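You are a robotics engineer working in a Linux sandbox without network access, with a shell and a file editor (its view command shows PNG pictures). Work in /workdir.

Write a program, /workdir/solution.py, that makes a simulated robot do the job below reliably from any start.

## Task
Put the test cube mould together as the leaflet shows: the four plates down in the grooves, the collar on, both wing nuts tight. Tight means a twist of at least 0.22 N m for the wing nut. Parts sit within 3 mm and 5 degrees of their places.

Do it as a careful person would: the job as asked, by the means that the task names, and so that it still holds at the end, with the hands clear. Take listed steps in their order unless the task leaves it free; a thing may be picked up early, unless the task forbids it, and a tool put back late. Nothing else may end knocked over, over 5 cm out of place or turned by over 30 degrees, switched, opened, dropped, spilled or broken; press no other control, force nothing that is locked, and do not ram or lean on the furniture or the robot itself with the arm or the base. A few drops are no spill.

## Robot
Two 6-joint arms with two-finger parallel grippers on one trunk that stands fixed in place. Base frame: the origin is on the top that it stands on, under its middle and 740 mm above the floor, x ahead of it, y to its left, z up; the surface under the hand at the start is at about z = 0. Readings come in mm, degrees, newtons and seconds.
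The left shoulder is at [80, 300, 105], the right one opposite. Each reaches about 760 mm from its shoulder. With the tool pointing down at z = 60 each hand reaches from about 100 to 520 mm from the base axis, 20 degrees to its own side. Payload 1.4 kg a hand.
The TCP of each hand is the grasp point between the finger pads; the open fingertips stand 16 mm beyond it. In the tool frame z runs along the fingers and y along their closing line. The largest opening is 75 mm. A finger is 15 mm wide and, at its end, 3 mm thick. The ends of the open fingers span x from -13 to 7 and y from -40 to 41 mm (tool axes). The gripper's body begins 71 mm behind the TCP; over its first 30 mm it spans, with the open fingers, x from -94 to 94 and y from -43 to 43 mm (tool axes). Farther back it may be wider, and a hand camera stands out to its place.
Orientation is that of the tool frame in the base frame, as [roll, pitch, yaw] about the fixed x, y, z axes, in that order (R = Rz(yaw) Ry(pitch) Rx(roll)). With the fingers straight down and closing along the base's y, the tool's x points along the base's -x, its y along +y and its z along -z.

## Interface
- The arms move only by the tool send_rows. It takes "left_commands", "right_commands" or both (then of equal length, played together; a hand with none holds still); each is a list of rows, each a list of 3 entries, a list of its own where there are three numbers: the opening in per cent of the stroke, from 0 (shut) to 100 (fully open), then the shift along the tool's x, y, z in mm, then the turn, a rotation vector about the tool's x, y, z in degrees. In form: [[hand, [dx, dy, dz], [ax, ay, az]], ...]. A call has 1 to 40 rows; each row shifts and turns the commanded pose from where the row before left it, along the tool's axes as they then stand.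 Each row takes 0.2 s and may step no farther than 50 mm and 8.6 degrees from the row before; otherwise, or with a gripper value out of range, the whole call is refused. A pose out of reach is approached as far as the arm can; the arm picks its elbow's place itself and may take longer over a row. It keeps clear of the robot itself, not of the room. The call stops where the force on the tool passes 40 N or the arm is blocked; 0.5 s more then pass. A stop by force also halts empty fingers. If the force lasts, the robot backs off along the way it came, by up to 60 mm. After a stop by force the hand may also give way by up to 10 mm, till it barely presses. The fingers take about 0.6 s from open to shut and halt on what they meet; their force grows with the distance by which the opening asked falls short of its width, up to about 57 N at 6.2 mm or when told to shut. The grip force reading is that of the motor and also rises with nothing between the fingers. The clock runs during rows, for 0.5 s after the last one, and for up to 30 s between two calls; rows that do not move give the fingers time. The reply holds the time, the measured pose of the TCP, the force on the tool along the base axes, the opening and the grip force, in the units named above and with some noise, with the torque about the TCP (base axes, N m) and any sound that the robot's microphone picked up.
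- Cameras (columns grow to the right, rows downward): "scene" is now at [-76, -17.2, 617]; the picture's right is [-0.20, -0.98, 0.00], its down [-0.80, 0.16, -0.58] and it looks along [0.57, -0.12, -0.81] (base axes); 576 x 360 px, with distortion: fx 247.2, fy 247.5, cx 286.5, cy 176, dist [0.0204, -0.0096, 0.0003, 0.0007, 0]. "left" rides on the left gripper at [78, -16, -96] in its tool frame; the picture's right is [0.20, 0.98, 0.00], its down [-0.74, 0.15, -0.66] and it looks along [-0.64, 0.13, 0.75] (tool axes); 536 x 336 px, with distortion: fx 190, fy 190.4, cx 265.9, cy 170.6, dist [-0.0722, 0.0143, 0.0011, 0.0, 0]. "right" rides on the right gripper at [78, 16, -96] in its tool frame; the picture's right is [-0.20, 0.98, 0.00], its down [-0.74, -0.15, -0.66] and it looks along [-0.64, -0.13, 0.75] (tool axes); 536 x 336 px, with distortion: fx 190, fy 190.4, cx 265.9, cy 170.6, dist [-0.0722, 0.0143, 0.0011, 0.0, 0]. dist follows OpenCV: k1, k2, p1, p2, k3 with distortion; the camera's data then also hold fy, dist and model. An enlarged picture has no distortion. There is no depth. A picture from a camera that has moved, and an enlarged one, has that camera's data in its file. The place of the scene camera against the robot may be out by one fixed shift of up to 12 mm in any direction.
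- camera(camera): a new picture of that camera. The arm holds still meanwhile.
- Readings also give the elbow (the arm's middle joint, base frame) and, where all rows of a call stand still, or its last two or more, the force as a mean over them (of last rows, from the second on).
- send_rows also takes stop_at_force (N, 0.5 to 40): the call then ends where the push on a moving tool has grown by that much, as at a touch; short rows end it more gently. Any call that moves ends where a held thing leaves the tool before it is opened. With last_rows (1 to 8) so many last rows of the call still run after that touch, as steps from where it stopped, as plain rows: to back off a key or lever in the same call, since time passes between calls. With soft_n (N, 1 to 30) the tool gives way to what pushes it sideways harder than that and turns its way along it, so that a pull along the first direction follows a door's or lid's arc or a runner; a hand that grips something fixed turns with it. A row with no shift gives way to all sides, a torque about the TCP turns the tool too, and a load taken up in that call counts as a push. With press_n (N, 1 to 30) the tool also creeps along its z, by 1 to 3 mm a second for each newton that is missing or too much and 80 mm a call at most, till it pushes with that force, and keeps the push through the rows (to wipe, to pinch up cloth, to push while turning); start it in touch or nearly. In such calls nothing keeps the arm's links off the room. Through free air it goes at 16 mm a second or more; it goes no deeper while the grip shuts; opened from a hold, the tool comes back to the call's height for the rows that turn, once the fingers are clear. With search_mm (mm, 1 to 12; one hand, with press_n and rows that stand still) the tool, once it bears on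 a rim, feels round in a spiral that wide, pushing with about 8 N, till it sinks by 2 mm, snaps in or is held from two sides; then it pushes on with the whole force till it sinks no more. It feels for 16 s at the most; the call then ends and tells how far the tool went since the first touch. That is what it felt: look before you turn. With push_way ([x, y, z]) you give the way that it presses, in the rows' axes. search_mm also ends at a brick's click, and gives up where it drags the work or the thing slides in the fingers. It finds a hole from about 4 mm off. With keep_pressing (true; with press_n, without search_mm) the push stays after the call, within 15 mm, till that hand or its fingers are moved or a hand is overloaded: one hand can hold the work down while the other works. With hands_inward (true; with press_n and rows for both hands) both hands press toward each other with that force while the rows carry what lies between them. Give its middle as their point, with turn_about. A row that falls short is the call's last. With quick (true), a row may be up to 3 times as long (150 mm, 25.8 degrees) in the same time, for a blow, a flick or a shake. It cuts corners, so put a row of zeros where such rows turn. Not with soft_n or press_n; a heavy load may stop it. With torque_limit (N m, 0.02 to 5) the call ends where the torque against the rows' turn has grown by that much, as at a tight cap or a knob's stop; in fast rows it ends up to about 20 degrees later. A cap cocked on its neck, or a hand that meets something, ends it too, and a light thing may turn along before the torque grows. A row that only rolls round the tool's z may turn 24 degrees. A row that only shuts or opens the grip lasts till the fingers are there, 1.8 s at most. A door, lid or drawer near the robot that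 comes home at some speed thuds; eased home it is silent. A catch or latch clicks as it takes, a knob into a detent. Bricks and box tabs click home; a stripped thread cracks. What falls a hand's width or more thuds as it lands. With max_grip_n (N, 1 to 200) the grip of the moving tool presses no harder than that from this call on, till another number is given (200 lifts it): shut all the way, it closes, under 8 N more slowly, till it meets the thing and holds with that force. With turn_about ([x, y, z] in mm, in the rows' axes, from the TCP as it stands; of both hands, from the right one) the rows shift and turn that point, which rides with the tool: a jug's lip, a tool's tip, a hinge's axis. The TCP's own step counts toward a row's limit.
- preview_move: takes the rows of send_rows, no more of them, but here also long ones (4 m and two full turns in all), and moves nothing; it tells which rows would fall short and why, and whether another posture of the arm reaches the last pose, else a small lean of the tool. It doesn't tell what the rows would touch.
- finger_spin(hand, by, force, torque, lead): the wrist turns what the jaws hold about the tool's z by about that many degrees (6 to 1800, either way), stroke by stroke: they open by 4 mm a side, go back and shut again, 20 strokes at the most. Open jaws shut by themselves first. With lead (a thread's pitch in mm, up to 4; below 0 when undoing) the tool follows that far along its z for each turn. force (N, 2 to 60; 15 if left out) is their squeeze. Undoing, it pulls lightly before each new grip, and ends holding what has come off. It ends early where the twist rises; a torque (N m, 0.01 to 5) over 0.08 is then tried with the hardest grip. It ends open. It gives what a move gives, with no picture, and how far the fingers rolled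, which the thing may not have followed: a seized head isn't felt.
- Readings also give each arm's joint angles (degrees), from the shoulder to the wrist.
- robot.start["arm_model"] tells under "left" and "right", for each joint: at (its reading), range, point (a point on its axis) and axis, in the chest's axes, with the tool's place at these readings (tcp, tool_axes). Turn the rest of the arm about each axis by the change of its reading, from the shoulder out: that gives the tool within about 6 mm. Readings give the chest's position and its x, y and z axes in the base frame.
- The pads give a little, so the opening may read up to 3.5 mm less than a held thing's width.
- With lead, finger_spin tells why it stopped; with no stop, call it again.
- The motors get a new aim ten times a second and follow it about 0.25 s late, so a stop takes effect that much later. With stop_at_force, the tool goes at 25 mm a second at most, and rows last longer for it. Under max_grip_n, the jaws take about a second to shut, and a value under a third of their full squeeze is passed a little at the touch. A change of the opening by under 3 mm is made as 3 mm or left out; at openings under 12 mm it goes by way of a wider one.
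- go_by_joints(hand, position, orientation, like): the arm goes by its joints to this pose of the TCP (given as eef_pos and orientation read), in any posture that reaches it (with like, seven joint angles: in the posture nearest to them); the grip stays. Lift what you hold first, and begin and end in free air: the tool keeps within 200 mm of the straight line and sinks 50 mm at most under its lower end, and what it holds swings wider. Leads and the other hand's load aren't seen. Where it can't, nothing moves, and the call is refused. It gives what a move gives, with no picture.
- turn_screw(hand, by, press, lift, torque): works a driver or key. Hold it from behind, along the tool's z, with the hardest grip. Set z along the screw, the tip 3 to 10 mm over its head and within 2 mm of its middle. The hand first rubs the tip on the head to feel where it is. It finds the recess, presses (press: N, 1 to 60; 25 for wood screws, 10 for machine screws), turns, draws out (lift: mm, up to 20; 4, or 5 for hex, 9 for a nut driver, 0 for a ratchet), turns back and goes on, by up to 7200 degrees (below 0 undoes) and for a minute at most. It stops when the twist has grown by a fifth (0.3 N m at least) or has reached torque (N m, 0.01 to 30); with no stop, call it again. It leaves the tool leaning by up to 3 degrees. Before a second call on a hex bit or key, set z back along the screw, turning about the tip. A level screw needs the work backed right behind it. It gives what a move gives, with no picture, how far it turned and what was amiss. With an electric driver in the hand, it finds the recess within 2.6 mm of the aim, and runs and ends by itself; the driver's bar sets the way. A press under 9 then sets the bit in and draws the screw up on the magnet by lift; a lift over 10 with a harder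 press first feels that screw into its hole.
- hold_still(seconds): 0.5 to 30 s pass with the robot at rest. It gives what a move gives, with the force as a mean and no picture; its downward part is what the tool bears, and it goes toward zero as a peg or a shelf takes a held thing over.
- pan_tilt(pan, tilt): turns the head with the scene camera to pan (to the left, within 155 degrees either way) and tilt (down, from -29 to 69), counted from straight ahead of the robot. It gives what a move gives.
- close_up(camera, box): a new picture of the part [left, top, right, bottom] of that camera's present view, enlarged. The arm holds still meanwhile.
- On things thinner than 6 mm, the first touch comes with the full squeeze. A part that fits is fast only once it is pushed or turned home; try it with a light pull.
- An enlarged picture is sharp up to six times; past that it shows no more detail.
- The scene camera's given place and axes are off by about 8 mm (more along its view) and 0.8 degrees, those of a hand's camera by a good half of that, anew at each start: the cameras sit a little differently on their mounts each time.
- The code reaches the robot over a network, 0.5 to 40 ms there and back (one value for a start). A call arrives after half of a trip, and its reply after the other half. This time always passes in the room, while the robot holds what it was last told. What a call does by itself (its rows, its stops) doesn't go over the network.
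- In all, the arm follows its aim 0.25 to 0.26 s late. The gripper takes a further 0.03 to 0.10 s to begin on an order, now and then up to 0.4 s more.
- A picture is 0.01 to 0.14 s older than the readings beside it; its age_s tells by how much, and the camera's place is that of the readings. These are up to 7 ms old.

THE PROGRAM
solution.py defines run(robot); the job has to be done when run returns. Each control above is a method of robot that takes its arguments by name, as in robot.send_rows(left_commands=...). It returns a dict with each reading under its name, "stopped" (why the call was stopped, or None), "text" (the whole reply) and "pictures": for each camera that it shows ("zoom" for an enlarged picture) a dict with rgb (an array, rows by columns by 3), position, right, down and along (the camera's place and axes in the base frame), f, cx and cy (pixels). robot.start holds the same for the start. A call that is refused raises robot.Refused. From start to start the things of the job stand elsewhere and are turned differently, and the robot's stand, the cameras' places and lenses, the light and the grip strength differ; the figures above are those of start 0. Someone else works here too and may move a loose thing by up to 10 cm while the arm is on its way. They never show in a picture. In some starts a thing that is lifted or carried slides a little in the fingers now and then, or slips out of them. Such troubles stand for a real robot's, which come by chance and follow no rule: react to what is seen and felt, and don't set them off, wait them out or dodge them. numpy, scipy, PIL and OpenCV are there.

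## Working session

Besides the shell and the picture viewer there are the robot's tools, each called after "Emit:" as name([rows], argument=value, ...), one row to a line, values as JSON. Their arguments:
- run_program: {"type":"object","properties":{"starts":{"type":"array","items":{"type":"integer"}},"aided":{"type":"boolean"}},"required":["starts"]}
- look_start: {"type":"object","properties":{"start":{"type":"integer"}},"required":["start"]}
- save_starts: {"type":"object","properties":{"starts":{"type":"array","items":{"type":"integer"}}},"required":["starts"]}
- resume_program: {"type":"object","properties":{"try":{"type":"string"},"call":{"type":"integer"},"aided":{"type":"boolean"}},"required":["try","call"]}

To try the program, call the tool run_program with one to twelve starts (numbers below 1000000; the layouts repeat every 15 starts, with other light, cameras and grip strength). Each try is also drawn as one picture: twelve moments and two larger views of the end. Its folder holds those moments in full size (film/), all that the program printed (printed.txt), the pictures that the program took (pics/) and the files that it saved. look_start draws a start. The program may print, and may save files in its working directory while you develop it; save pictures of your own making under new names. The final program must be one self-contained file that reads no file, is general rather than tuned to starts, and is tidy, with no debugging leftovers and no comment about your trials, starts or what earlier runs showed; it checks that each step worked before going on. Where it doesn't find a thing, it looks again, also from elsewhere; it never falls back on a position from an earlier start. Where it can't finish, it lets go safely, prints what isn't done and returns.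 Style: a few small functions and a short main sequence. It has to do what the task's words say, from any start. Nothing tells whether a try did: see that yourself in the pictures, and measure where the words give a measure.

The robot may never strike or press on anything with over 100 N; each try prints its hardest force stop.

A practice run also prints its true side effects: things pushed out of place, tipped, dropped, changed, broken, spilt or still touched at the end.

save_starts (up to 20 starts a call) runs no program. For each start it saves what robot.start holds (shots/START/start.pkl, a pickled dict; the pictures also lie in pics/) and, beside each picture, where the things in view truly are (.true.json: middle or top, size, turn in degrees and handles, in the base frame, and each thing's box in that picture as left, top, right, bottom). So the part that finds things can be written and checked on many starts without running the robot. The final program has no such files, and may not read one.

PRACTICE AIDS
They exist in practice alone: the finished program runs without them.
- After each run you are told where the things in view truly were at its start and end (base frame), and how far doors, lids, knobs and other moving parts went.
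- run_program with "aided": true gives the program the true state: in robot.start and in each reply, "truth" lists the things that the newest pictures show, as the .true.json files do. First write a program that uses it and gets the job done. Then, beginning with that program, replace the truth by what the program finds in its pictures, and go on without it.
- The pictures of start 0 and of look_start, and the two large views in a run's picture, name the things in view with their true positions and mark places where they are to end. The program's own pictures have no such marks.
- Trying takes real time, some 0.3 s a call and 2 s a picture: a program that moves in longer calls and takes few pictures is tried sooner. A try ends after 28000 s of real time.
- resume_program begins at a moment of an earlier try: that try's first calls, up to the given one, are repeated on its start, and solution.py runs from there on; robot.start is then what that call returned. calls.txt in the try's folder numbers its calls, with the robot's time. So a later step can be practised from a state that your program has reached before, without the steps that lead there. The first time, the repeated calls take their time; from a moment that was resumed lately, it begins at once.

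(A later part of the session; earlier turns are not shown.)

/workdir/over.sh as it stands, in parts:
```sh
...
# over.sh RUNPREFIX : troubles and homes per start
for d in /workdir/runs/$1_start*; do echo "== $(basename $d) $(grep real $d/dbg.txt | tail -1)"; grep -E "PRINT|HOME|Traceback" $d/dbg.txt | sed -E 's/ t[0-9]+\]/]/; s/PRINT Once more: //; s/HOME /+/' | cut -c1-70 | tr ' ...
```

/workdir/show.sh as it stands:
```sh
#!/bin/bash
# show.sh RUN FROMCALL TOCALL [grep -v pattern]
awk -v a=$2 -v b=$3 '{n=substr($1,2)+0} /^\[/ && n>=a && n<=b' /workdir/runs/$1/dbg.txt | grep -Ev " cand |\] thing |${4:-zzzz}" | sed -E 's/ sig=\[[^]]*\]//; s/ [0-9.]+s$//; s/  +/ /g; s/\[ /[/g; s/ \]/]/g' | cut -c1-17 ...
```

Emit:
run_program(starts=[60,61,65,83,84,74,66,58,55,57,47,67])

```text
start 60: the program ran to its end; ended at 2121 s after 832 calls; force stops 0; side effects: none; picture: runs/032_start60/film.png
truly, at the start (base frame, mm): mould base middle [312.0, 25.0, 44.0], turned 99.0 degrees; grooved side middle [115.0, 43.0, 25.0], turned -85.0 degrees; grooved side middle [363.0, 349.0, 25.0], turned 5.0 degrees; cross plate middle [235.0, -224.0, 29.0], turned -90.0 degrees; cross plate middle [235.0, -268.0, 29.0], turned -90.0 degrees; cross plate middle [235.0, -312.0, 29.0], turned -90.0 degrees; cross plate middle [235.0, -356.0, 29.0], turned -90.0 degrees; filling collar middle [456.0, -260.0, 10.0], turned 87.0 degrees; wing nut middle [122.0, 212.0, 8.0], turned -79.0 degrees; wing nut middle [501.0, 101.0, 8.0], turned -107.0 degrees; leaflet middle [673.0, 77.0, 133.0], turned -87.0 degrees
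truly, at the end (base frame, mm): mould base middle [313.0, 21.0, 44.0], turned 99.0 degrees; grooved side middle [284.0, 17.0, 33.0], turned 99.0 degrees; grooved side middle [342.0, 26.0, 33.0], turned -81.0 degrees; cross plate middle [300.0, 104.0, 33.0], turned -81.0 degrees; cross plate middle [309.0, 49.0, 33.0], turned -81.0 degrees; cross plate middle [327.0, -61.0, 33.0], turned -80.0 degrees; cross plate middle [318.0, -6.0, 33.0], turned -80.0 degrees; filling collar middle [314.0, 21.0, 68.0], turned 99.0 degrees; wing nut middle [332.0, -97.0, 90.0], turned 75.0 degrees; wing nut middle [294.0, 140.0, 90.0], turned -47.0 degrees
The mould is together and both nuts are tight.

start 61: the program ran to its end; ended at 2722 s after 1069 calls; force stops 0; side effects: none; picture: runs/032_start61/film.png
truly, at the start (base frame, mm): mould base middle [350.0, 245.0, 44.0], turned 172.0 degrees; grooved side middle [325.0, 475.0, 25.0], turned -89.0 degrees; grooved side middle [141.0, 479.0, 25.0], turned 9.0 degrees; cross plate middle [235.0, -24.0, 29.0], turned -90.0 degrees; cross plate middle [235.0, -68.0, 29.0], turned -90.0 degrees; cross plate middle [235.0, -112.0, 29.0], turned -90.0 degrees; cross plate middle [235.0, -156.0, 29.0], turned -90.0 degrees; filling collar middle [428.0, 11.0, 10.0], turned -122.0 degrees; wing nut middle [491.0, 385.0, 8.0], turned 50.0 degrees; wing nut middle [437.0, 435.0, 8.0], turned 85.0 degrees; leaflet middle [672.0, 149.0, 133.0], turned -86.0 degrees
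truly, at the end (base frame, mm): mould base middle [351.0, 245.0, 44.0], turned 172.0 degrees; grooved side middle [347.0, 216.0, 33.0], turned 172.0 degrees; grooved side middle [355.0, 274.0, 33.0], turned -8.0 degrees; cross plate middle [379.0, 241.0, 33.0], turned 172.0 degrees; cross plate middle [324.0, 249.0, 33.0], turned 172.0 degrees; cross plate middle [268.0, 257.0, 33.0], turned 172.0 degrees; cross plate middle [434.0, 233.0, 33.0], turned 172.0 degrees; filling collar middle [351.0, 245.0, 68.0], turned 171.0 degrees; wing nut middle [233.0, 262.0, 90.0], turned 152.0 degrees; wing nut middle [470.0, 227.0, 90.0], turned -38.0 degrees; leaflet middle [672.0, 149.0, 133.0], turned -86.0 degrees
The mould is together and both nuts are tight.

start 65: the program ran to its end; ended at 1794 s after 725 calls; force stops 0; side effects: none; picture: runs/032_start65/film.png
truly, at the start (base frame, mm): mould base middle [267.0, 290.0, 44.0], turned -93.0 degrees; grooved side middle [439.0, 664.0, 25.0], turned -116.0 degrees; grooved side middle [31.0, 590.0, 25.0], turned 123.0 degrees; cross plate middle [235.0, 76.0, 29.0], turned -90.0 degrees; cross plate middle [235.0, 32.0, 29.0], turned -90.0 degrees; cross plate middle [235.0, -12.0, 29.0], turned -90.0 degrees; cross plate middle [235.0, -56.0, 29.0], turned -90.0 degrees; filling collar middle [458.0, 122.0, 10.0], turned -72.0 degrees; wing nut middle [410.0, 378.0, 8.0], turned 174.0 degrees; leaflet middle [681.0, 346.0, 133.0], turned -91.0 degrees
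truly, at the end (base frame, mm): mould base middle [266.0, 290.0, 44.0], turned -92.0 degrees; grooved side middle [237.0, 291.0, 33.0], turned 88.0 degrees; grooved side middle [296.0, 288.0, 33.0], turned -92.0 degrees; cross plate middle [265.0, 262.0, 33.0], turned -93.0 degrees; cross plate middle [267.0, 318.0, 33.0], turned -92.0 degrees; cross plate middle [263.0, 206.0, 33.0], turned -92.0 degrees; cross plate middle [270.0, 373.0, 33.0], turned -92.0 degrees; filling collar middle [266.0, 290.0, 68.0], turned -92.0 degrees; wing nut middle [261.0, 170.0, 90.0], turned 64.0 degrees; wing nut middle [271.0, 410.0, 90.0], turned 28.0 degrees; leaflet middle [681.0, 346.0, 133.0], turned -91.0 degrees
The mould is together and both nuts are tight.

start 83: the program ran to its end; ended at 2497 s after 958 calls; force stops 0; side effects: none; picture: runs/032_start83/film.png
truly, at the start (base frame, mm): mould base middle [337.0, 234.0, 45.0], turned 76.0 degrees; grooved side middle [-89.0, 182.0, 25.0], turned -99.0 degrees; grooved side middle [187.0, -36.0, 25.0], turned 70.0 degrees; cross plate middle [416.0, 395.0, 29.0], turned 45.0 degrees; cross plate middle [448.0, 426.0, 29.0], turned 45.0 degrees; cross plate middle [479.0, 457.0, 29.0], turned 45.0 degrees; cross plate middle [510.0, 489.0, 29.0], turned 45.0 degrees; filling collar middle [273.0, 438.0, 10.0], turned 37.0 degrees; wing nut middle [149.0, 304.0, 8.0], turned -135.0 degrees; leaflet middle [-105.0, 496.0, 133.0], turned 47.0 degrees
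truly, at the end (base frame, mm): mould base middle [341.0, 237.0, 45.0], turned 74.0 degrees; grooved side middle [312.0, 245.0, 34.0], turned 74.0 degrees; grooved side middle [369.0, 229.0, 34.0], turned -105.0 degrees; cross plate middle [348.0, 265.0, 34.0], turned 74.0 degrees; cross plate middle [333.0, 211.0, 34.0], turned -106.0 degrees; cross plate middle [318.0, 156.0, 33.0], turned 74.0 degrees; cross plate middle [363.0, 318.0, 35.0], turned 74.0 degrees; filling collar middle [340.0, 237.0, 69.0], turned 74.0 degrees; wing nut middle [309.0, 121.0, 90.0], turned 53.0 degrees; wing nut middle [373.0, 353.0, 92.0], turned 54.0 degrees
The mould is together and both nuts are tight.

start 84: the program ran to its end; ended at 2525 s after 1065 calls; force stops 0; side effects: none; picture: runs/032_start84/film.png
truly, at the start (base frame, mm): mould base middle [268.0, -175.0, 44.0], turned 13.0 degrees; grooved side middle [333.0, 182.0, 25.0], turned -70.0 degrees; grooved side middle [218.0, 154.0, 25.0], turned -94.0 degrees; cross plate middle [235.0, -324.0, 29.0], turned -90.0 degrees; cross plate middle [235.0, -368.0, 29.0], turned -90.0 degrees; filling collar middle [446.0, -395.0, 10.0], turned 16.0 degrees; wing nut middle [231.0, -46.0, 8.0], turned 67.0 degrees; wing nut middle [90.0, 74.0, 8.0], turned 163.0 degrees; leaflet middle [667.0, -65.0, 133.0], turned -91.0 degrees
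truly, at the end (base frame, mm): mould base middle [270.0, -184.0, 44.0], turned 16.0 degrees; grooved side middle [262.0, -156.0, 33.0], turned 16.0 degrees; grooved side middle [278.0, -213.0, 33.0], turned -164.0 degrees; cross plate middle [350.0, -160.0, 33.0], turned -164.0 degrees; cross plate middle [297.0, -177.0, 33.0], turned -164.0 degrees; cross plate middle [243.0, -193.0, 33.0], turned 16.0 degrees; cross plate middle [189.0, -208.0, 33.0], turned 16.0 degrees; filling collar middle [270.0, -185.0, 68.0], turned 16.0 degrees; wing nut middle [155.0, -218.0, 90.0], turned 31.0 degrees; wing nut middle [385.0, -151.0, 90.0], turned 132.0 degrees
The mould is together and both nuts are tight.

start 74: the program ran to its end; ended at 2155 s after 874 calls; force stops 0; side effects: none; picture: runs/032_start74/film.png
truly, at the start (base frame, mm): mould base middle [258.0, -81.0, 44.0], turned 3.0 degrees; grooved side middle [272.0, 29.0, 25.0], turned -11.0 degrees; grooved side middle [333.0, 212.0, 25.0], turned 78.0 degrees; cross plate middle [235.0, -324.0, 29.0], turned -90.0 degrees; cross plate middle [235.0, -368.0, 29.0], turned -90.0 degrees; cross plate middle [235.0, -456.0, 29.0], turned -90.0 degrees; filling collar middle [455.0, -413.0, 10.0], turned 89.0 degrees; wing nut middle [179.0, 198.0, 8.0], turned -158.0 degrees; wing nut middle [419.0, 174.0, 8.0], turned -34.0 degrees; leaflet middle [593.0, 20.0, 133.0], turned -81.0 degrees
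truly, at the end (base frame, mm): mould base middle [258.0, -80.0, 44.0], turned 4.0 degrees; grooved side middle [256.0, -50.0, 33.0], turned 4.0 degrees; grooved side middle [260.0, -109.0, 33.0], turned -176.0 degrees; cross plate middle [287.0, -78.0, 33.0], turned 4.0 degrees; cross plate middle [230.0, -81.0, 33.0], turned 4.0 degrees; cross plate middle [342.0, -74.0, 33.0], turned 4.0 degrees; cross plate middle [175.0, -85.0, 33.0], turned 4.0 degrees; filling collar middle [258.0, -80.0, 68.0], turned 4.0 degrees; wing nut middle [378.0, -71.0, 90.0], turned -54.0 degrees; wing nut middle [139.0, -88.0, 90.0], turned 81.0 degrees
The mould is together and both nuts are tight.

start 66: the program ran to its end; ended at 2159 s after 836 calls; force stops 0; side effects: none; picture: runs/032_start66/film.png
truly, at the start (base frame, mm): mould base middle [340.0, -79.0, 44.0], turned 117.0 degrees; grooved side middle [123.0, 98.0, 25.0], turned 134.0 degrees; grooved side middle [0.0, -142.0, 25.0], turned 58.0 degrees; cross plate middle [466.0, -346.0, 29.0], turned -45.0 degrees; cross plate middle [497.0, -377.0, 29.0], turned -45.0 degrees; cross plate middle [528.0, -408.0, 29.0], turned -45.0 degrees; cross plate middle [559.0, -439.0, 29.0], turned -45.0 degrees; filling collar middle [666.0, -278.0, 10.0], turned -73.0 degrees; wing nut middle [221.0, 66.0, 8.0], turned 153.0 degrees; wing nut middle [354.0, 126.0, 8.0], turned -76.0 degrees; leaflet middle [609.0, 149.0, 133.0], turned -44.0 degrees
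truly, at the end (base frame, mm): mould base middle [340.0, -78.0, 44.0], turned 117.0 degrees; grooved side middle [314.0, -92.0, 33.0], turned 117.0 degrees; grooved side middle [366.0, -65.0, 33.0], turned -63.0 degrees; cross plate middle [353.0, -103.0, 33.0], turned -63.0 degrees; cross plate middle [327.0, -54.0, 33.0], turned -63.0 degrees; cross plate middle [301.0, -4.0, 33.0], turned -63.0 degrees; cross plate middle [378.0, -153.0, 33.0], turned -62.0 degrees; filling collar middle [340.0, -78.0, 68.0], turned 117.0 degrees; wing nut middle [285.0, 28.0, 90.0], turned -56.0 degrees; wing nut middle [395.0, -185.0, 90.0], turned 81.0 degrees; leaflet middle [609.0, 149.0, 133.0], turned -44.0 degrees
The mould is together and both nuts are tight.

start 58: the program ran to its end; ended at 1713 s after 703 calls; force stops 0; side effects: none; picture: runs/032_start58/film.png
truly, at the start (base frame, mm): mould base middle [208.0, -39.0, 44.0], turned -45.0 degrees; grooved side middle [306.0, 254.0, 25.0], turned -87.0 degrees; grooved side middle [246.0, 295.0, 25.0], turned 99.0 degrees; cross plate middle [235.0, -224.0, 29.0], turned -90.0 degrees; cross plate middle [235.0, -268.0, 29.0], turned -90.0 degrees; cross plate middle [235.0, -312.0, 29.0], turned -90.0 degrees; cross plate middle [235.0, -356.0, 29.0], turned -90.0 degrees; filling collar middle [486.0, -340.0, 10.0], turned 157.0 degrees; wing nut middle [382.0, 296.0, 8.0], turned -174.0 degrees; wing nut middle [414.0, 162.0, 8.0], turned -63.0 degrees; leaflet middle [582.0, -16.0, 133.0], turned -100.0 degrees
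truly, at the end (base frame, mm): mould base middle [207.0, -39.0, 44.0], turned -45.0 degrees; grooved side middle [186.0, -60.0, 33.0], turned 135.0 degrees; grooved side middle [228.0, -18.0, 33.0], turned -45.0 degrees; cross plate middle [148.0, 20.0, 33.0], turned -45.0 degrees; cross plate middle [188.0, -19.0, 33.0], turned -45.0 degrees; cross plate middle [267.0, -99.0, 33.0], turned -45.0 degrees; cross plate middle [227.0, -59.0, 33.0], turned -45.0 degrees; filling collar middle [207.0, -39.0, 68.0], turned -45.0 degrees; wing nut middle [292.0, -124.0, 90.0], turned -76.0 degrees; wing nut middle [123.0, 46.0, 90.0], turned -70.0 degrees
The mould is together and both nuts are tight.

start 55: the program ran to its end; ended at 3090 s after 1253 calls; force stops 1, the hardest at 40 N; side effects: none; picture: runs/032_start55/film.png
truly, at the start (base frame, mm): mould base middle [279.0, 200.0, 44.0], turned 150.0 degrees; grooved side middle [457.0, 526.0, 25.0], turned -18.0 degrees; grooved side middle [119.0, 533.0, 25.0], turned 26.0 degrees; cross plate middle [235.0, -24.0, 29.0], turned -90.0 degrees; cross plate middle [235.0, -68.0, 29.0], turned -90.0 degrees; cross plate middle [235.0, -112.0, 29.0], turned -90.0 degrees; cross plate middle [235.0, -156.0, 29.0], turned -90.0 degrees; filling collar middle [440.0, -141.0, 10.0], turned -16.0 degrees; wing nut middle [337.0, 417.0, 8.0], turned 7.0 degrees; wing nut middle [316.0, 491.0, 8.0], turned -85.0 degrees; leaflet middle [634.0, 166.0, 133.0], turned -83.0 degrees
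truly, at the end (base frame, mm): mould base middle [280.0, 200.0, 44.0], turned 150.0 degrees; grooved side middle [295.0, 226.0, 33.0], turned -30.0 degrees; grooved side middle [265.0, 175.0, 33.0], turned 150.0 degrees; cross plate middle [305.0, 186.0, 33.0], turned -30.0 degrees; cross plate middle [256.0, 214.0, 33.0], turned -30.0 degrees; cross plate middle [353.0, 158.0, 33.0], turned 150.0 degrees; filling collar middle [279.0, 200.0, 68.0], turned -30.0 degrees; wing nut middle [176.0, 260.0, 90.0], turned -120.0 degrees; wing nut middle [384.0, 141.0, 90.0], turned -66.0 degrees; leaflet middle [634.0, 166.0, 133.0], turned -83.0 degrees
The mould is together and both nuts are tight.

start 57: the program ran to its end; ended at 1794 s after 729 calls; force stops 0; side effects: none; picture: runs/032_start57/film.png
truly, at the start (base frame, mm): mould base middle [243.0, -132.0, 44.0], turned 174.0 degrees; grooved side middle [307.0, 155.0, 25.0], turned -95.0 degrees; grooved side middle [144.0, 161.0, 25.0], turned -80.0 degrees; cross plate middle [235.0, -324.0, 29.0], turned -90.0 degrees; cross plate middle [235.0, -368.0, 29.0], turned -90.0 degrees; cross plate middle [235.0, -412.0, 29.0], turned -90.0 degrees; cross plate middle [235.0, -456.0, 29.0], turned -90.0 degrees; filling collar middle [463.0, -446.0, 10.0], turned 161.0 degrees; wing nut middle [246.0, 236.0, 8.0], turned -30.0 degrees; wing nut middle [401.0, 8.0, 8.0], turned -110.0 degrees; leaflet middle [607.0, -28.0, 133.0], turned -81.0 degrees
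truly, at the end (base frame, mm): mould base middle [244.0, -132.0, 44.0], turned 174.0 degrees; grooved side middle [248.0, -103.0, 33.0], turned -6.0 degrees; grooved side middle [241.0, -161.0, 33.0], turned 174.0 degrees; cross plate middle [328.0, -141.0, 33.0], turned -6.0 degrees; cross plate middle [161.0, -123.0, 33.0], turned -7.0 degrees; cross plate middle [272.0, -135.0, 33.0], turned -6.0 degrees; cross plate middle [216.0, -129.0, 33.0], turned -7.0 degrees; filling collar middle [244.0, -132.0, 68.0], turned 174.0 degrees; wing nut middle [125.0, -119.0, 90.0], turned -49.0 degrees; wing nut middle [364.0, -145.0, 90.0], turned 141.0 degrees
The mould is together and both nuts are tight.

start 47: the program ran to its end; ended at 1698 s after 717 calls; force stops 0; side effects: none; picture: runs/032_start47/film.png
truly, at the start (base frame, mm): mould base middle [282.0, 14.0, 44.0], turned 147.0 degrees; grooved side middle [404.0, 270.0, 25.0], turned -120.0 degrees; grooved side middle [177.0, 383.0, 25.0], turned 93.0 degrees; cross plate middle [235.0, -124.0, 29.0], turned -90.0 degrees; cross plate middle [235.0, -168.0, 29.0], turned -90.0 degrees; cross plate middle [235.0, -212.0, 29.0], turned -90.0 degrees; cross plate middle [235.0, -256.0, 29.0], turned -90.0 degrees; filling collar middle [416.0, -217.0, 10.0], turned 18.0 degrees; wing nut middle [266.0, 360.0, 8.0], turned 111.0 degrees; wing nut middle [294.0, 213.0, 8.0], turned -118.0 degrees; leaflet middle [665.0, 217.0, 133.0], turned -87.0 degrees
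truly, at the end (base frame, mm): mould base middle [282.0, 14.0, 44.0], turned 147.0 degrees; grooved side middle [266.0, -11.0, 33.0], turned 147.0 degrees; grooved side middle [298.0, 39.0, 33.0], turned -33.0 degrees; cross plate middle [352.0, -32.0, 33.0], turned -33.0 degrees; cross plate middle [306.0, -1.0, 33.0], turned -33.0 degrees; cross plate middle [212.0, 60.0, 33.0], turned -33.0 degrees; cross plate middle [258.0, 29.0, 33.0], turned -33.0 degrees; filling collar middle [281.0, 14.0, 68.0], turned 147.0 degrees; wing nut middle [383.0, -51.0, 90.0], turned -49.0 degrees; wing nut middle [181.0, 79.0, 90.0], turned -60.0 degrees; leaflet middle [665.0, 217.0, 133.0], turned -87.0 degrees
The mould is together and both nuts are tight.

start 67: the program ran to its end; ended at 2077 s after 907 calls; force stops 0; side effects: none; picture: runs/032_start67/film.png
truly, at the start (base frame, mm): mould base middle [380.0, -42.0, 44.0], turned -27.0 degrees; grooved side middle [257.0, 191.0, 25.0], turned -117.0 degrees; grooved side middle [132.0, 27.0, 25.0], turned 92.0 degrees; cross plate middle [235.0, -224.0, 29.0], turned -90.0 degrees; cross plate middle [235.0, -268.0, 29.0], turned -90.0 degrees; cross plate middle [235.0, -312.0, 29.0], turned -90.0 degrees; cross plate middle [235.0, -356.0, 29.0], turned -90.0 degrees; filling collar middle [434.0, -328.0, 10.0], turned 3.0 degrees; wing nut middle [418.0, 273.0, 8.0], turned -8.0 degrees; wing nut middle [385.0, 115.0, 8.0], turned -147.0 degrees; leaflet middle [649.0, -51.0, 133.0], turned -88.0 degrees
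truly, at the end (base frame, mm): mould base middle [381.0, -41.0, 44.0], turned -27.0 degrees; grooved side middle [394.0, -15.0, 33.0], turned -27.0 degrees; grooved side middle [367.0, -68.0, 33.0], turned 153.0 degrees; cross plate middle [405.0, -54.0, 33.0], turned -27.0 degrees; cross plate middle [356.0, -28.0, 33.0], turned -27.0 degrees; cross plate middle [455.0, -80.0, 33.0], turned -27.0 degrees; cross plate middle [306.0, -3.0, 33.0], turned -27.0 degrees; filling collar middle [380.0, -42.0, 68.0], turned -27.0 degrees; wing nut middle [487.0, -97.0, 90.0], turned -12.0 degrees; wing nut middle [274.0, 14.0, 90.0], turned -50.0 degrees
The mould is together and both nuts are tight.
```

```bash
cd /workdir; for d in runs/032_start*; do echo "== $(basename $d)"; grep -E "PRINT Once|PRINT Giv|SHOVE |ROLL_LEVEL|PLAN.*(set_down|hand_over|put_away)|STOPPED.*(force|block)" $d/dbg.txt | grep -v "twist\|torque" | sed -E 's/ t[0-9]+\]/]/; s/PRINT Once more: //' | cut -c1-120; done
```

```text
== 032_start47
== 032_start55
[373] PLAN 8.7 set_down right (386.0,-30.5,0.0|0.0,0.0,-110.6) 3.1s
[439] PLAN 8.6 set_down left (252.4,348.8,2.2|16.0,0.0,-116.7) 6.2s
[780] the nut is not where it was
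[793] SHOVE left (246.0,537.4,19.8|179.6,7.6,-97.5) [-36.8 -15.8   0. ]
[866] the nut does not show in the fingers
[880] the nut does not show in the fingers
[909] STOPPED send_rows stopped in row 10 (left hand): the force on the tool passed its limit at 40 N (the readings are 
[909] the nut slipped out of the fingers
[927] SHOVE left (318.1,80.3,20.4|168.2,14.9,175.7) [ 71.8 -53.8   0. ]
== 032_start57
== 032_start58
== 032_start60
[45] PLAN 8.3 set_down left (409.5,137.3,0.0|0.0,0.0,-90.6) 3.1s
[505] SHOVE right (120.5,241.9,18.9|157.3,-7.1,-162.0) [ -1.8 -91.    0. ]
== 032_start61
[306] PLAN 18.6 set_down left (403.9,93.8,8.0|90.0,0.0,25.4) 5.7s
[344] ROLL_LEVEL
[530] PLAN 18.9 set_down left (268.1,372.8,8.0|90.0,0.0,164.0) 4.8s
[631] the nut is not where it was
[647] SHOVE left (515.8,318.5,20.6|-170.7,25.9,147.9) [-132.5   51.4    0. ]
[680] SHOVE left (470.4,335.6,20.8|173.8,28.4,161.4) [-51.1  56.    0. ]
[709] SHOVE left (424.9,422.5,26.3|173.4,-43.0,-66.6) [ 60.9 -47.4   0. ]
[736] SHOVE left (476.7,371.9,19.1|179.6,-1.8,-179.8) [-39.1  35.9   0. ]
[804] the nut slipped out of the fingers
[1043] the fingers slid off the nut
== 032_start65
[440] SHOVE left (166.3,360.5,19.8|164.3,9.7,-96.9) [-19.8 126.3   0. ]
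== 032_start66
[289] SHOVE right (655.4,-275.2,20.2|153.0,26.8,103.0) [-149.2   48.6    0. ]
== 032_start67
[203] PLAN 9.4 set_down right (316.7,-161.4,0.0|0.0,0.0,-41.4) 10.2s
== 032_start74
[275] the nut is not where it was
[304] the right arm finds no free way
[483] PLAN 18.6 set_down right (271.8,188.9,8.0|90.0,0.0,171.8) 10.4s
== 032_start83
[118] the left arm finds no free way
[539] SHOVE left (130.8,300.3,18.6|163.3,-30.0,-94.0) [94.3 20.3  0. ]
[542] the left arm fell short of its aim
[542] SHOVE left (141.2,270.2,19.1|-162.8,-16.7,88.9) [73.1 85.3  0. ]
[597] the nut slipped out of the fingers
== 032_start84
[89] PLAN 8.0 set_down left (234.2,72.5,0.0|0.0,0.0,150.8) 2.6s
[250] the collar is not where it was
[510] PLAN 18.6 set_down right (311.4,104.1,8.0|90.0,0.0,-30.2) 11.0s
[560] the nut slipped out of the fingers
```

View /workdir/runs/032_start83/film.png

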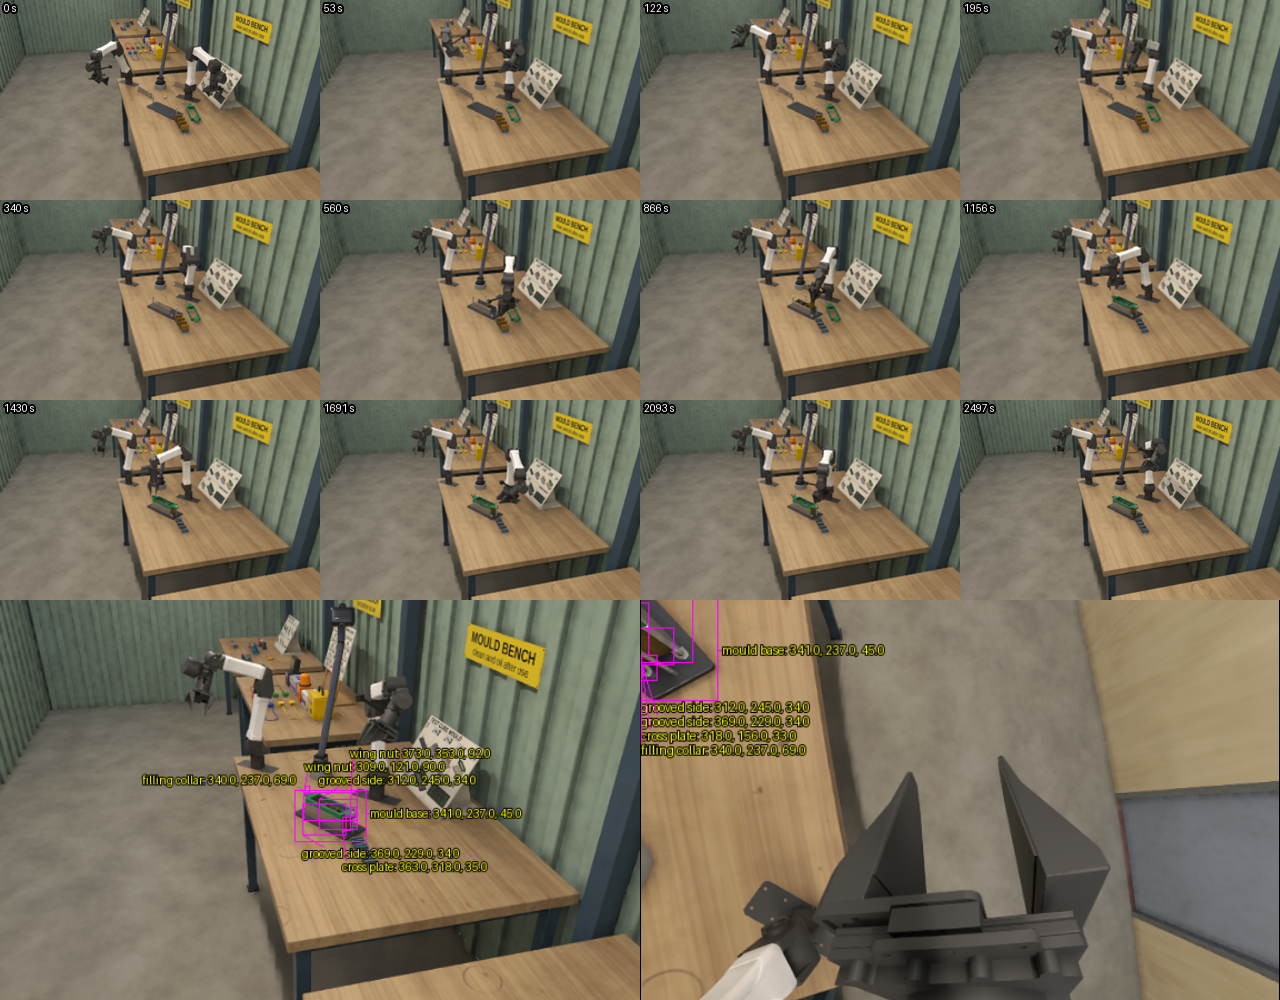

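```bash
cd /workdir; ./show.sh 032_start55 640 665 'settle|swing|  line| line ' | cut -c1-160 | tail -12; echo ...; ./show.sh 032_start55 735 945 'settle|swing| line |traces|fit#.*mould|hunt gives' | cut -c1-165
```

```text
[650 t1625] fit#265 nut sc=0.62 su=2 (168.9,261.6,84.0|0.6,-1.3,174.2) d=[0.3 -0.2 1.7 -0.5 0.8 0.8]
[650 t1625] NUT -120 gap 3.34 off [-0.1 0.2 1.5 0.5 -0.7 0.8] 
[653 t1631] grip left 0 -> 37.8 force 56.8
[654 t1634] SCREW left (168.8,261.9,82.3|0.1,-0.5,174.2) want 82.5 step 7.5 -> 82.3 False twist [-0.07, -0.44, 0.03] -> [-0.14, 0.01, 0.06] dz -0.2 w 37.8 F=[-2
[655 t1635] grip left 57 -> 56.6 force 0.2
[657 t1639] grip left 34 -> 33.8 force 0.0
[659 t1645] fit#266 mould sc=0.76 su=8 (273.0,206.1,0.3|-0.1,0.6,-27.9) d=[-1. 0.3 0.3 0.2 0. 0.1]
[660 t1645] fit#267 nut sc=0.64 su=3 (169.2,261.6,83.9|0.9,0.2,91.6) d=[0.5 -0.2 1.9 -0.2 0.3 -0.3]
[660 t1645] NUT -120 gap 3.05 off [-0.2 -0.2 1.7 0.3 0.2 -0.3] 
[663 t1651] grip left 0 -> 14.7 force 57.1
[664 t1655] SCREW left (168.7,261.9,82.0|0.5,0.0,91.6) want 97.5 step 7.5 -> 96.6 False twist [-0.05, 0.3, -0.03] -> [0.06, -0.07, 0.1] dz -1.2 w 14.7 F=[-4. 1.
[665 t1656] grip left 34 -> 33.8 force 0.1
...
[737 t1803] grip left 0 -> 37.8 force 57.6
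[738 t1806] SCREW left (168.7,261.8,80.2|-0.4,0.4,-38.4) want 52.5 step 7.5 -> 52.4 False twist [-0.09, -0.21, 0.0] -> [-0.05, 0.01, 0.07] dz -0.6 w 37.8 F=[-3.7 0.8
[739 t1807] grip left 57 -> 56.6 force 0.0
[741 t1811] grip left 34 -> 33.8 force 0.1
[744 t1816] fit#283 nut sc=0.61 su=3 (169.0,261.6,81.8|-1.2,-0.0,-90.1) d=[0.4 -0.3 1.7 0. 0.7 0.6]
[744 t1816] NUT -120 gap 1.16 off [0.2 0.1 1.6 -0.7 0. 0.6] 
[749 t1824] grip left 0 -> 14.7 force 57.1
[750 t1827] SCREW left (168.7,261.8,80.0|-0.5,-0.0,-90.1) want 90.0 step 7.5 -> 89.1 False twist [0.01, 0.31, -0.06] -> [0.31, 0.06, 0.05] dz -0.9 w 14.7 F=[-1.5 -1.
[751 t1829] grip left 34 -> 33.8 force 0.1
[753 t1832] grip left 57 -> 56.6 force 0.1
[756 t1838] fit#285 nut sc=0.63 su=3 (168.7,261.2,81.0|0.5,-1.4,-178.5) d=[0.2 -0.5 1.3 -0.5 0.8 0.7]
[756 t1838] NUT -120 gap 0.85 off [0.1 0.4 1.2 0.5 -0.8 0.7] 
[760 t1844] grip left 0 -> 37.8 force 57.0
[761 t1848] SCREW left (168.7,261.8,79.7|0.0,-0.5,-178.5) want 90.0 step 7.5 -> 89.9 False twist [-0.02, -0.28, 0.1] -> [0.16, -0.13, 0.06] dz -1.1 w 37.8 F=[-2.3 0.
[762 t1849] grip left 57 -> 56.6 force 0.2
[764 t1853] grip left 34 -> 33.8 force 0.1
[767 t1859] fit#287 nut sc=0.64 su=2 (169.0,261.6,81.3|0.8,0.1,90.8) d=[0.4 -0.1 1.9 -0.1 0.2 -0.8]
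[767 t1859] NUT -120 gap 0.54 off [-0.1 -0.2 1.7 0.2 0. -0.8] 
[771 t1866] grip left 0 -> 14.7 force 57.2
[772 t1869] SCREW left (168.7,261.8,79.4|0.5,0.0,90.8) want 97.5 step 7.5 -> 98.2 False twist [0.01, 0.05, 0.0] -> [0.08, -0.02, 0.11] dz -1.3 w 14.7 F=[-2.9 1.4 0.]
[773 t1871] grip left 34 -> 33.8 force 0.1
[774 t1873] HOME nut
[774 t1873] PLAN 1.7 pick left nut(312.7,499.2,7.8|90.4,-5.6,-84.1) g15
[775 t1875] grip left 52 -> 51.7 force 0.0
[777 t1884] fit#288 nut sc=0.73 su=39 (313.1,503.5,8.2|90.0,-1.9,-84.6) d=[0.4 4.4 0.5 3.6 0.8 -0.5]
[779 t1886] fit#289 nut sc=0.02 su=0 (312.7,500.6,6.6|89.9,-2.7,-84.5) d=[0. 0.1 0. 0. -0. 0.]
[780 t1886] fit#290 nut sc=0.63 su=267 (321.2,566.7,51.7|96.6,-6.4,-140.7) d=[12.8 76.3 43.8 -6.2 -5.1 -55.5]
[780 t1886] TROUBLE the nut is not where it was
[780 t1886] PRINT Once more: the nut is not where it was
[781 t1890] HUNT nut(312.7,500.5,6.6|89.9,-2.7,-84.5)
[793 t1911] VERDICT#291 at [225. 523.3 12.] merit 1.04 score 0.69 (231.6,530.1,11.0|-112.1,-0.5,107.8) mid [221.2 526.8 6.5]
[793 t1911] PLAN shove nut(231.6,530.1,11.0|-112.1,-0.5,107.8) 
[793 t1911] SHOVE left (246.0,537.4,19.8|179.6,7.6,-97.5) [-36.8 -15.8 0.]
[794 t1933] grip left 0 -> 0.0 force 43.2
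[796 t1938] fit#292 nut sc=0.62 su=2 (231.2,531.8,8.9|-112.1,-2.2,108.5) d=[-0.5 1.6 -2.1 1.6 0.5 0.7]
[798 t1940] fit#293 nut sc=0.68 su=4 (230.9,532.2,10.2|-112.4,-2.4,108.5) d=[-0.3 0.7 1.1 0.3 -0.2 -0.1]
[804 t1948] TOUCH aim 1.0 at 3.1
[807 t1956] HUNT nut(205.1,520.9,9.7|-112.3,-2.4,108.5)
[819 t1976] VERDICT#294 at [192.6 515.5 12.] merit 0.83 score 0.63 (203.7,519.5,13.6|-111.7,0.4,104.5) mid [193.1 516.7 9.3]
[819 t1976] PLAN 19.3 pick left nut(203.7,519.5,13.6|-111.7,0.4,104.5) g5
[820 t1998] grip left 52 -> 52.0 force 0.1
[822 t2006] fit#295 nut sc=0.64 su=3 (202.8,520.3,9.8|-111.1,0.0,104.0) d=[-1. 0.9 -3.7 0.3 0.7 -0.5]
[824 t2009] fit#296 nut sc=0.61 su=4 (203.4,521.2,12.1|-111.4,-0.8,104.2) d=[0.4 0.6 1.7 0.7 -0.1 0.2]
[830 t2016] TOUCH aim 1.0 at 4.9
[831 t2018] grip left 0 -> 37.8 force 56.9
[833 t2020] fit#297 nut sc=0.55 su=22 (204.9,525.5,39.3|-110.1,-0.7,104.3) d=[2.2 0.1 0.1 -0.5 1.2 0.1]
[833 t2020] fit#298 nut sc=0.55 su=8 (204.9,525.5,39.5|-110.4,-0.8,104.0) d=[2.3 0.1 0.2 -0.4 0.9 -0.1]
[833 t2020] fit#299 nut sc=0.55 su=3 (205.0,525.3,38.6|-110.7,-0.1,103.8) d=[2.4 -0.1 -0.8 -0.9 0.4 -0.4]
[833 t2020] held moved [2. 0.5 1.2 -0.1 -1.2 -0.2] w 37.8
[833 t2020] PLAN 18.3 insert left (120.0,0.0,85.5|0.0,0.0,-150.0)
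[839 t2046] fit#302 nut sc=0.64 su=4 (379.6,148.5,99.7|-2.4,1.3,-178.6) d=[0.1 -0.1 -0.5 2.3 -1.2 -0.4]
[839 t2046] fit#303 nut sc=0.62 su=2 (379.4,149.8,99.7|-6.5,1.2,-178.4) d=[-0.1 0.3 -0.6 6.4 -0.9 -0.1]
[839 t2046] fit#304 nut sc=0.63 su=1 (379.4,150.3,99.6|-6.6,1.4,-178.4) d=[-0.1 0.8 -0.7 6.5 -1.1 -0.1]
[839 t2046] held moved [0.2 0. 0.3 0.1 2.3 1.3] w 37.8
[843 t2052] fit#305 nut sc=0.69 su=0 (380.2,149.6,91.1|0.4,-0.5,-177.9) d=[-0.1 0.1 0. -0.4 -0.2 0.1]
[843 t2052] fit#306 nut sc=0.69 su=0 (380.2,149.6,91.1|0.4,-0.5,-177.9) d=[-0.1 0.1 0. -0.5 -0.2 0.1]
[843 t2052] fit#307 nut sc=0.69 su=0 (380.2,150.1,90.9|0.2,-0.1,-178.4) d=[-0.1 0.6 -0.2 -0.2 -0.6 -0.4]
[843 t2052] held moved [0. -0.1 -0.1 -0.1 -0.4 0.2] w 37.8
[843 t2052] SIGHT [0.5 3.7 7.9 0.5 0. -0.7] ekf [0.6 -0.2 6.6 0.4 0. 0.1]
[848 t2080] WORK nut to -6 False z=[4.3 -1. -5.3 -5.6] first=[0.1 0.5 4.3 0.3 0.1 0.1] last=[7.5 1.2 -5.6 1. -3. 0.2]
[849 t2080] fit#309 nut sc=0.88 su=0 (372.3,151.7,77.9|0.8,-3.8,-177.1) d=[-0. -0. -0.1 0.1 0.2 0.]
[849 t2080] fit#310 nut sc=0.88 su=0 (372.3,151.8,77.9|0.4,-3.7,-177.1) d=[-0. 0. -0.1 0.5 0.2 0.]
[849 t2080] fit#311 nut sc=0.89 su=0 (372.2,152.7,77.9|-1.6,-3.8,-177.0) d=[-0. 0.4 -0.1 2.5 0.3 -0.]
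[849 t2080] held moved [0. 0. 0. -0. 0.1 -0.2] w 37.8
[849 t2080] SIGHT [8.6 -1.4 -5.3 0.8 -3.2 0.6] ekf [8.2 -2.6 -6.7 0.9 -3.2 0.9]
[849 t2080] DEPTH [8.6 -1.4 -5.3 0.8 -3.2 0.6]
[853 t2087] fit#313 nut sc=0.66 su=1 (379.7,150.7,91.4|-2.0,-0.9,-177.8) d=[-0. 0.2 0.2 2. 0.3 0.1]
[853 t2087] fit#314 nut sc=0.66 su=0 (379.7,151.0,91.3|-2.4,-0.8,-177.9) d=[-0. 0.4 0. 2.4 0.2 -0.]
[853 t2087] fit#315 nut sc=0.67 su=0 (379.6,151.3,91.2|-2.5,-0.8,-177.8) d=[-0.1 0.7 -0.1 2.4 0.2 0.]
[853 t2087] held moved [-0.4 -0. -0.1 -0.1 2. -0.2] w 37.8
[853 t2087] SIGHT [1.3 1.2 7.3 -1.9 -0.2 -0.7] ekf [1. -1.3 6.8 -2. -0.4 0.1]
[855 t2097] WORK nut to -6 False z=[3.8 3.] first=[0.5 -0.1 3.8 -0.1 -0.1 0.1] last=[2.5 1.1 3. 0.9 -0.6 -0.1]
[856 t2097] fit#317 nut sc=0.70 su=2 (378.4,150.9,87.4|-0.2,-0.4,-178.2) d=[0.2 0.2 -0. 1.1 -0.8 -0.6]
[856 t2097] fit#318 nut sc=0.70 su=2 (378.4,151.3,87.2|-0.7,-0.4,-178.2) d=[0.2 0.5 -0.2 1.6 -0.9 -0.6]
[856 t2097] fit#319 nut sc=0.71 su=1 (378.0,153.5,86.2|-2.5,0.4,-178.0) d=[-0.4 2.3 -1.3 3.4 -1.6 -0.4]
[856 t2097] held moved [-0.1 0.3 -0.1 0.4 1.1 0.9] w 37.8
[856 t2097] SIGHT [2.1 0.2 3.9 -0.2 0.3 -0.7] ekf [2.2 -1.6 2.8 -0.2 0.1 -0.3]
[856 t2097] DEPTH [2.1 0.2 3.9 -0.2 0.3 -0.7]
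[860 t2103] fit#321 nut sc=0.69 su=0 (379.8,149.5,92.9|0.3,-0.3,-178.2) d=[-0.1 0. -0.1 -0.3 -0.1 -0.2]
[860 t2103] fit#322 nut sc=0.69 su=0 (379.8,149.6,92.8|0.3,-0.2,-178.2) d=[-0.1 0.1 -0.1 -0.3 -0.1 -0.2]
[860 t2103] fit#323 nut sc=0.69 su=0 (379.8,149.7,92.8|0.2,-0.2,-178.5) d=[-0.1 0.2 -0.2 -0.2 -0.2 -0.5]
[860 t2103] held moved [0.1 -0.1 -0. 0.2 -0.3 0.1] w 37.8
[860 t2103] SIGHT [0.5 2.1 8.7 0.5 0.5 -0.6] ekf [1. -0.1 8.3 0.3 0.3 -0.3]
[865 t2132] WORK nut to -6 True z=[5.6 -0.8 -5.9 -6.3] first=[-1.4 -0.3 5.6 -0.1 0.4 -0.1] last=[7. 0.8 -6.3 1.2 -3.2 0.2]
[866 t2132] fit#325 nut sc=0.00 su=0 (371.9,151.0,78.2|1.1,-3.9,-176.5) d=[0. 0. 0. 0. 0. 0.]
[866 t2132] fit#326 nut sc=0.00 su=0 (371.9,151.0,78.2|1.1,-3.9,-176.5) d=[0. 0. 0. 0. 0. 0.]
[866 t2132] fit#327 nut sc=0.00 su=0 (371.9,151.0,78.2|1.1,-3.9,-176.5) d=[0. 0. 0. 0. 0. 0.]
[866 t2132] TROUBLE the nut does not show in the fingers
[866 t2132] PRINT Once more: the nut does not show in the fingers
[866 t2132] PLAN 19.3 insert left (120.0,0.0,85.5|0.0,0.0,-150.0)
[871 t2142] fit#330 nut sc=0.66 su=3 (379.0,149.8,99.3|-2.7,-1.2,-178.3) d=[-0.1 0.2 -0.1 2.6 0.8 -0.3]
[871 t2142] fit#331 nut sc=0.66 su=1 (379.0,150.3,99.1|-3.2,-0.9,-178.4) d=[-0.1 0.6 -0.3 3. 0.5 -0.5]
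[871 t2142] fit#332 nut sc=0.65 su=1 (378.8,151.3,98.9|-4.8,-1.2,-178.2) d=[-0.3 1.3 -0.5 4.6 0.9 -0.3]
[871 t2142] held moved [-0.2 -0. -0.1 0.3 2.6 -0.6] w 37.8
[874 t2146] fit#333 nut sc=0.68 su=0 (379.3,150.0,92.7|-0.1,-0.3,-178.2) d=[0.1 0.2 0.1 0.1 -0.2 0.]
[874 t2146] fit#334 nut sc=0.67 su=0 (379.3,150.2,92.7|-0.4,-0.2,-178.2) d=[0.1 0.2 0.1 0.4 -0.3 -0.]
[874 t2146] fit#335 nut sc=0.66 su=0 (379.3,150.4,92.6|-0.6,-0.1,-178.3) d=[0.1 0.4 -0. 0.6 -0.4 -0.1]
[874 t2146] held moved [-0.1 0.1 -0.2 -0.1 0.1 0.2] w 37.8
[874 t2146] SIGHT [2.4 0.2 8.7 -0.2 0.5 -0.5] ekf [1.5 -0.6 8.1 -0.1 0.3 -0.3]
[879 t2175] WORK nut to -6 True z=[3.6 -2.7 -6. -6.2] first=[0.9 -0.2 3.6 -0. -0. -0.] last=[8.3 -0.3 -6.2 0.4 -3.8 0.2]
[880 t2175] fit#337 nut sc=0.00 su=0 (372.4,150.2,78.9|0.5,-4.5,-177.6) d=[0. 0. 0. 0. 0. 0.]
[880 t2175] fit#338 nut sc=0.00 su=0 (372.4,150.2,78.9|0.5,-4.5,-177.6) d=[0. 0. 0. 0. 0. 0.]
[880 t2175] fit#339 nut sc=0.00 su=0 (372.4,150.2,78.9|0.5,-4.5,-177.6) d=[0. 0. 0. 0. 0. 0.]
[880 t2175] TROUBLE the nut does not show in the fingers
[880 t2175] PRINT Once more: the nut does not show in the fingers
[880 t2175] PLAN 26.5 insert left (120.0,0.0,85.5|0.0,0.0,-135.0)
[886 t2194] fit#342 nut sc=0.78 su=2 (377.3,147.9,101.4|-1.4,0.1,-162.8) d=[0. 0.4 0.1 1.5 0.2 0.2]
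[886 t2194] fit#343 nut sc=0.79 su=1 (376.9,148.4,101.0|-1.9,0.1,-162.8) d=[-0.2 0.9 -0.2 2. 0.4 0.2]
[886 t2194] fit#344 nut sc=0.80 su=2 (375.9,150.3,99.9|-3.4,0.5,-162.1) d=[-1.3 2.4 -1.3 3.5 0.4 0.9]
[886 t2194] held moved [-0.3 0.1 -0.3 -0.3 1.5 0.2] w 37.8
[890 t2200] fit#345 nut sc=0.83 su=0 (381.7,150.0,91.8|-0.3,0.1,-162.8) d=[-0. 0. -0.1 0. -0.2 0.]
[890 t2200] fit#346 nut sc=0.84 su=0 (381.7,149.9,91.5|0.4,0.3,-162.7) d=[-0.1 0.1 -0.3 -0.6 -0.5 0.1]
[890 t2200] fit#347 nut sc=0.82 su=1 (381.7,149.8,93.6|-5.6,-1.4,-162.8) d=[0.6 -1.1 1.7 4.6 2.8 -0.1]
[890 t2200] held moved [0.1 -0. -0. -0.1 -0. 0.1] w 37.8
[890 t2200] SIGHT [-0.8 0.1 7.2 -0.1 0.6 0.4] ekf [-1.1 -0.2 7.2 -0.1 0.6 0.2]
[892 t2211] WORK nut to -6 False z=[3.7 3.2] first=[0.5 -0.4 3.7 0.2 0.2 -0.2] last=[-1.3 -0. 3.2 0.2 1. -0.5]
[893 t2211] fit#349 nut sc=0.91 su=0 (381.6,150.2,88.2|0.2,0.4,-163.6) d=[0. 0.1 0. -0.1 -0. 0.1]
[893 t2211] fit#350 nut sc=0.91 su=0 (381.6,150.1,88.2|0.6,0.4,-163.6) d=[-0. 0.1 0. -0.5 -0.1 0.1]
[893 t2211] fit#351 nut sc=0.91 su=0 (381.5,150.5,88.0|0.1,0.5,-163.5) d=[-0.1 0.3 -0.1 0. -0.1 0.1]
[893 t2211] held moved [-0. 0. -0.1 -0.1 -0.1 -0.] w 37.8
[893 t2211] SIGHT [-0.3 -0.9 4.5 0.5 0.9 -0.4] ekf [-1.1 -0.5 3.6 0.4 0.9 -0.6]
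[893 t2211] DEPTH [-0.3 -0.9 4.5 0.5 0.9 -0.4]
[897 t2217] fit#353 nut sc=0.89 su=0 (380.3,149.2,92.1|-0.5,-0.6,-163.0) d=[-0. -0.1 -0. 0.1 0. 0.]
[897 t2217] fit#354 nut sc=0.89 su=0 (380.3,149.3,92.2|-1.0,-0.6,-163.0) d=[-0. -0.1 0.1 0.7 0.2 -0.]
[897 t2217] fit#355 nut sc=0.88 su=0 (380.3,149.3,92.1|-0.7,-0.6,-162.9) d=[-0. -0. -0. 0.4 0.1 0.1]
[897 t2217] held moved [-0. -0.1 0. -0. 0.1 0.] w 37.8
[897 t2217] SIGHT [0.8 0.2 8.2 -0.3 0. 0.2] ekf [0.4 0.1 7.5 -0.3 -0.1 -0.1]
[900 t2230] WORK nut to -6 False z=[4. 3.6] first=[-0.6 -0.5 4. 0. -0.3 0.3] last=[-3.2 1.1 3.6 0.2 2.4 0.]
[901 t2230] fit#357 nut sc=0.90 su=1 (383.8,148.9,87.8|-0.3,1.2,-163.2) d=[0.1 -0.1 -0.3 0.1 0.6 -0.1]
[901 t2230] fit#358 nut sc=0.87 su=0 (383.8,148.9,87.4|0.7,1.6,-163.1) d=[0. 0.1 -0.7 -0.7 -0.1 0.1]
[901 t2230] fit#359 nut sc=0.85 su=0 (383.9,148.6,87.9|0.1,1.1,-163.1) d=[0.2 -0.3 -0.2 -0.3 0.6 0.1]
[901 t2230] held moved [0.2 0.1 0.2 0.1 0.3 -0.6] w 37.8
[901 t2230] SIGHT [-1.9 1.9 4.4 0. 1.6 -0.1] ekf [-2.8 1.4 3.3 -0.1 1.7 -0.3]
[901 t2230] DEPTH [-1.9 1.9 4.4 0. 1.6 -0.1]
[906 t2237] fit#361 nut sc=0.92 su=0 (380.1,149.0,91.3|-0.3,-0.9,-163.1) d=[-0. -0. -0. 0.1 -0. 0.]
[906 t2237] fit#362 nut sc=0.92 su=0 (380.2,149.0,91.3|-0.4,-0.9,-163.0) d=[-0. -0.1 -0. 0.1 -0. 0.]
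[906 t2237] fit#363 nut sc=0.92 su=0 (380.3,148.7,91.3|0.6,-0.9,-163.0) d=[0. -0.2 -0. -0.8 -0.3 0.1]
[906 t2237] held moved [0. -0. 0. -0. 0.1 0.1] w 37.8
[906 t2237] SIGHT [1.3 0.7 7.6 -0.1 -0.3 -0.] ekf [0.7 0.2 6.8 -0.1 -0.4 -0.1]
[909 t2243] STOPPED send_rows stopped in row 10 (left hand): the force on the tool passed its limit at 40 N (the readings are from after the stop); the commanded pos
[909 t2243] text: send_rows stops so far: 1, the hardest at 40 N
[909 t2243] TROUBLE the nut slipped out of the fingers
[909 t2243] PRINT Once more: the nut slipped out of the fingers
[910 t2245] text: send_rows stops so far: 1, the hardest at 40 N
[910 t2245] grip left 52 -> 51.7 force 0.2
[911 t2248] text: send_rows stops so far: 1, the hardest at 40 N
[911 t2248] HUNT nut(383.1,149.8,87.1|-0.2,-0.8,-165.2)
[912 t2256] text: send_rows stops so far: 1, the hardest at 40 N
[913 t2261] text: send_rows stops so far: 1, the hardest at 40 N
[916 t2264] text: send_rows stops so far: 1, the hardest at 40 N
[919 t2274] text: send_rows stops so far: 1, the hardest at 40 N
[920 t2281] text: send_rows stops so far: 1, the hardest at 40 N
[921 t2289] text: send_rows stops so far: 1, the hardest at 40 N
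[924 t2294] text: send_rows stops so far: 1, the hardest at 40 N
[927 t2294] VERDICT#366 at [343.7 70.3 12.] merit 0.85 score 0.65 (333.8,65.3,11.0|-113.3,-0.2,-96.3) mid [344.6 64.1 6.3]
[927 t2294] PLAN shove nut(333.8,65.3,11.0|-113.3,-0.2,-96.3) 
[927 t2294] SHOVE left (318.1,80.3,20.4|168.2,14.9,175.7) [71.8 -53.8 0.]
[928 t2320] text: send_rows stops so far: 1, the hardest at 40 N
[929 t2322] text: send_rows stops so far: 1, the hardest at 40 N
[929 t2322] grip left 0 -> 0.0 force 44.2
[930 t2331] text: send_rows stops so far: 1, the hardest at 40 N
[931 t2332] text: send_rows stops so far: 1, the hardest at 40 N
[932 t2332] fit#367 nut sc=0.69 su=2 (335.2,62.6,8.3|-112.7,-1.1,-96.9) d=[1.5 -2.8 -2.6 -1. -0.5 -0.6]
[933 t2334] text: send_rows stops so far: 1, the hardest at 40 N
[934 t2334] fit#368 nut sc=0.63 su=2 (335.3,63.0,9.4|-112.8,-0.9,-96.8) d=[0.2 0.1 0.8 0.2 0.1 0.]
[935 t2336] text: send_rows stops so far: 1, the hardest at 40 N
[936 t2337] text: send_rows stops so far: 1, the hardest at 40 N
[937 t2338] text: send_rows stops so far: 1, the hardest at 40 N
[938 t2340] text: send_rows stops so far: 1, the hardest at 40 N
[939 t2341] text: send_rows stops so far: 1, the hardest at 40 N
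[940 t2342] text: send_rows stops so far: 1, the hardest at 40 N
[941 t2344] text: send_rows stops so far: 1, the hardest at 40 N
[941 t2344] TOUCH aim -0.5 at 2.3
[942 t2345] text: send_rows stops so far: 1, the hardest at 40 N
[943 t2352] text: send_rows stops so far: 1, the hardest at 40 N
[944 t2354] text: send_rows stops so far: 1, the hardest at 40 N
[944 t2354] HUNT nut(385.4,25.4,9.1|-112.8,-0.9,-96.8)
[945 t2363] text: send_rows stops so far: 1, the hardest at 40 N
```

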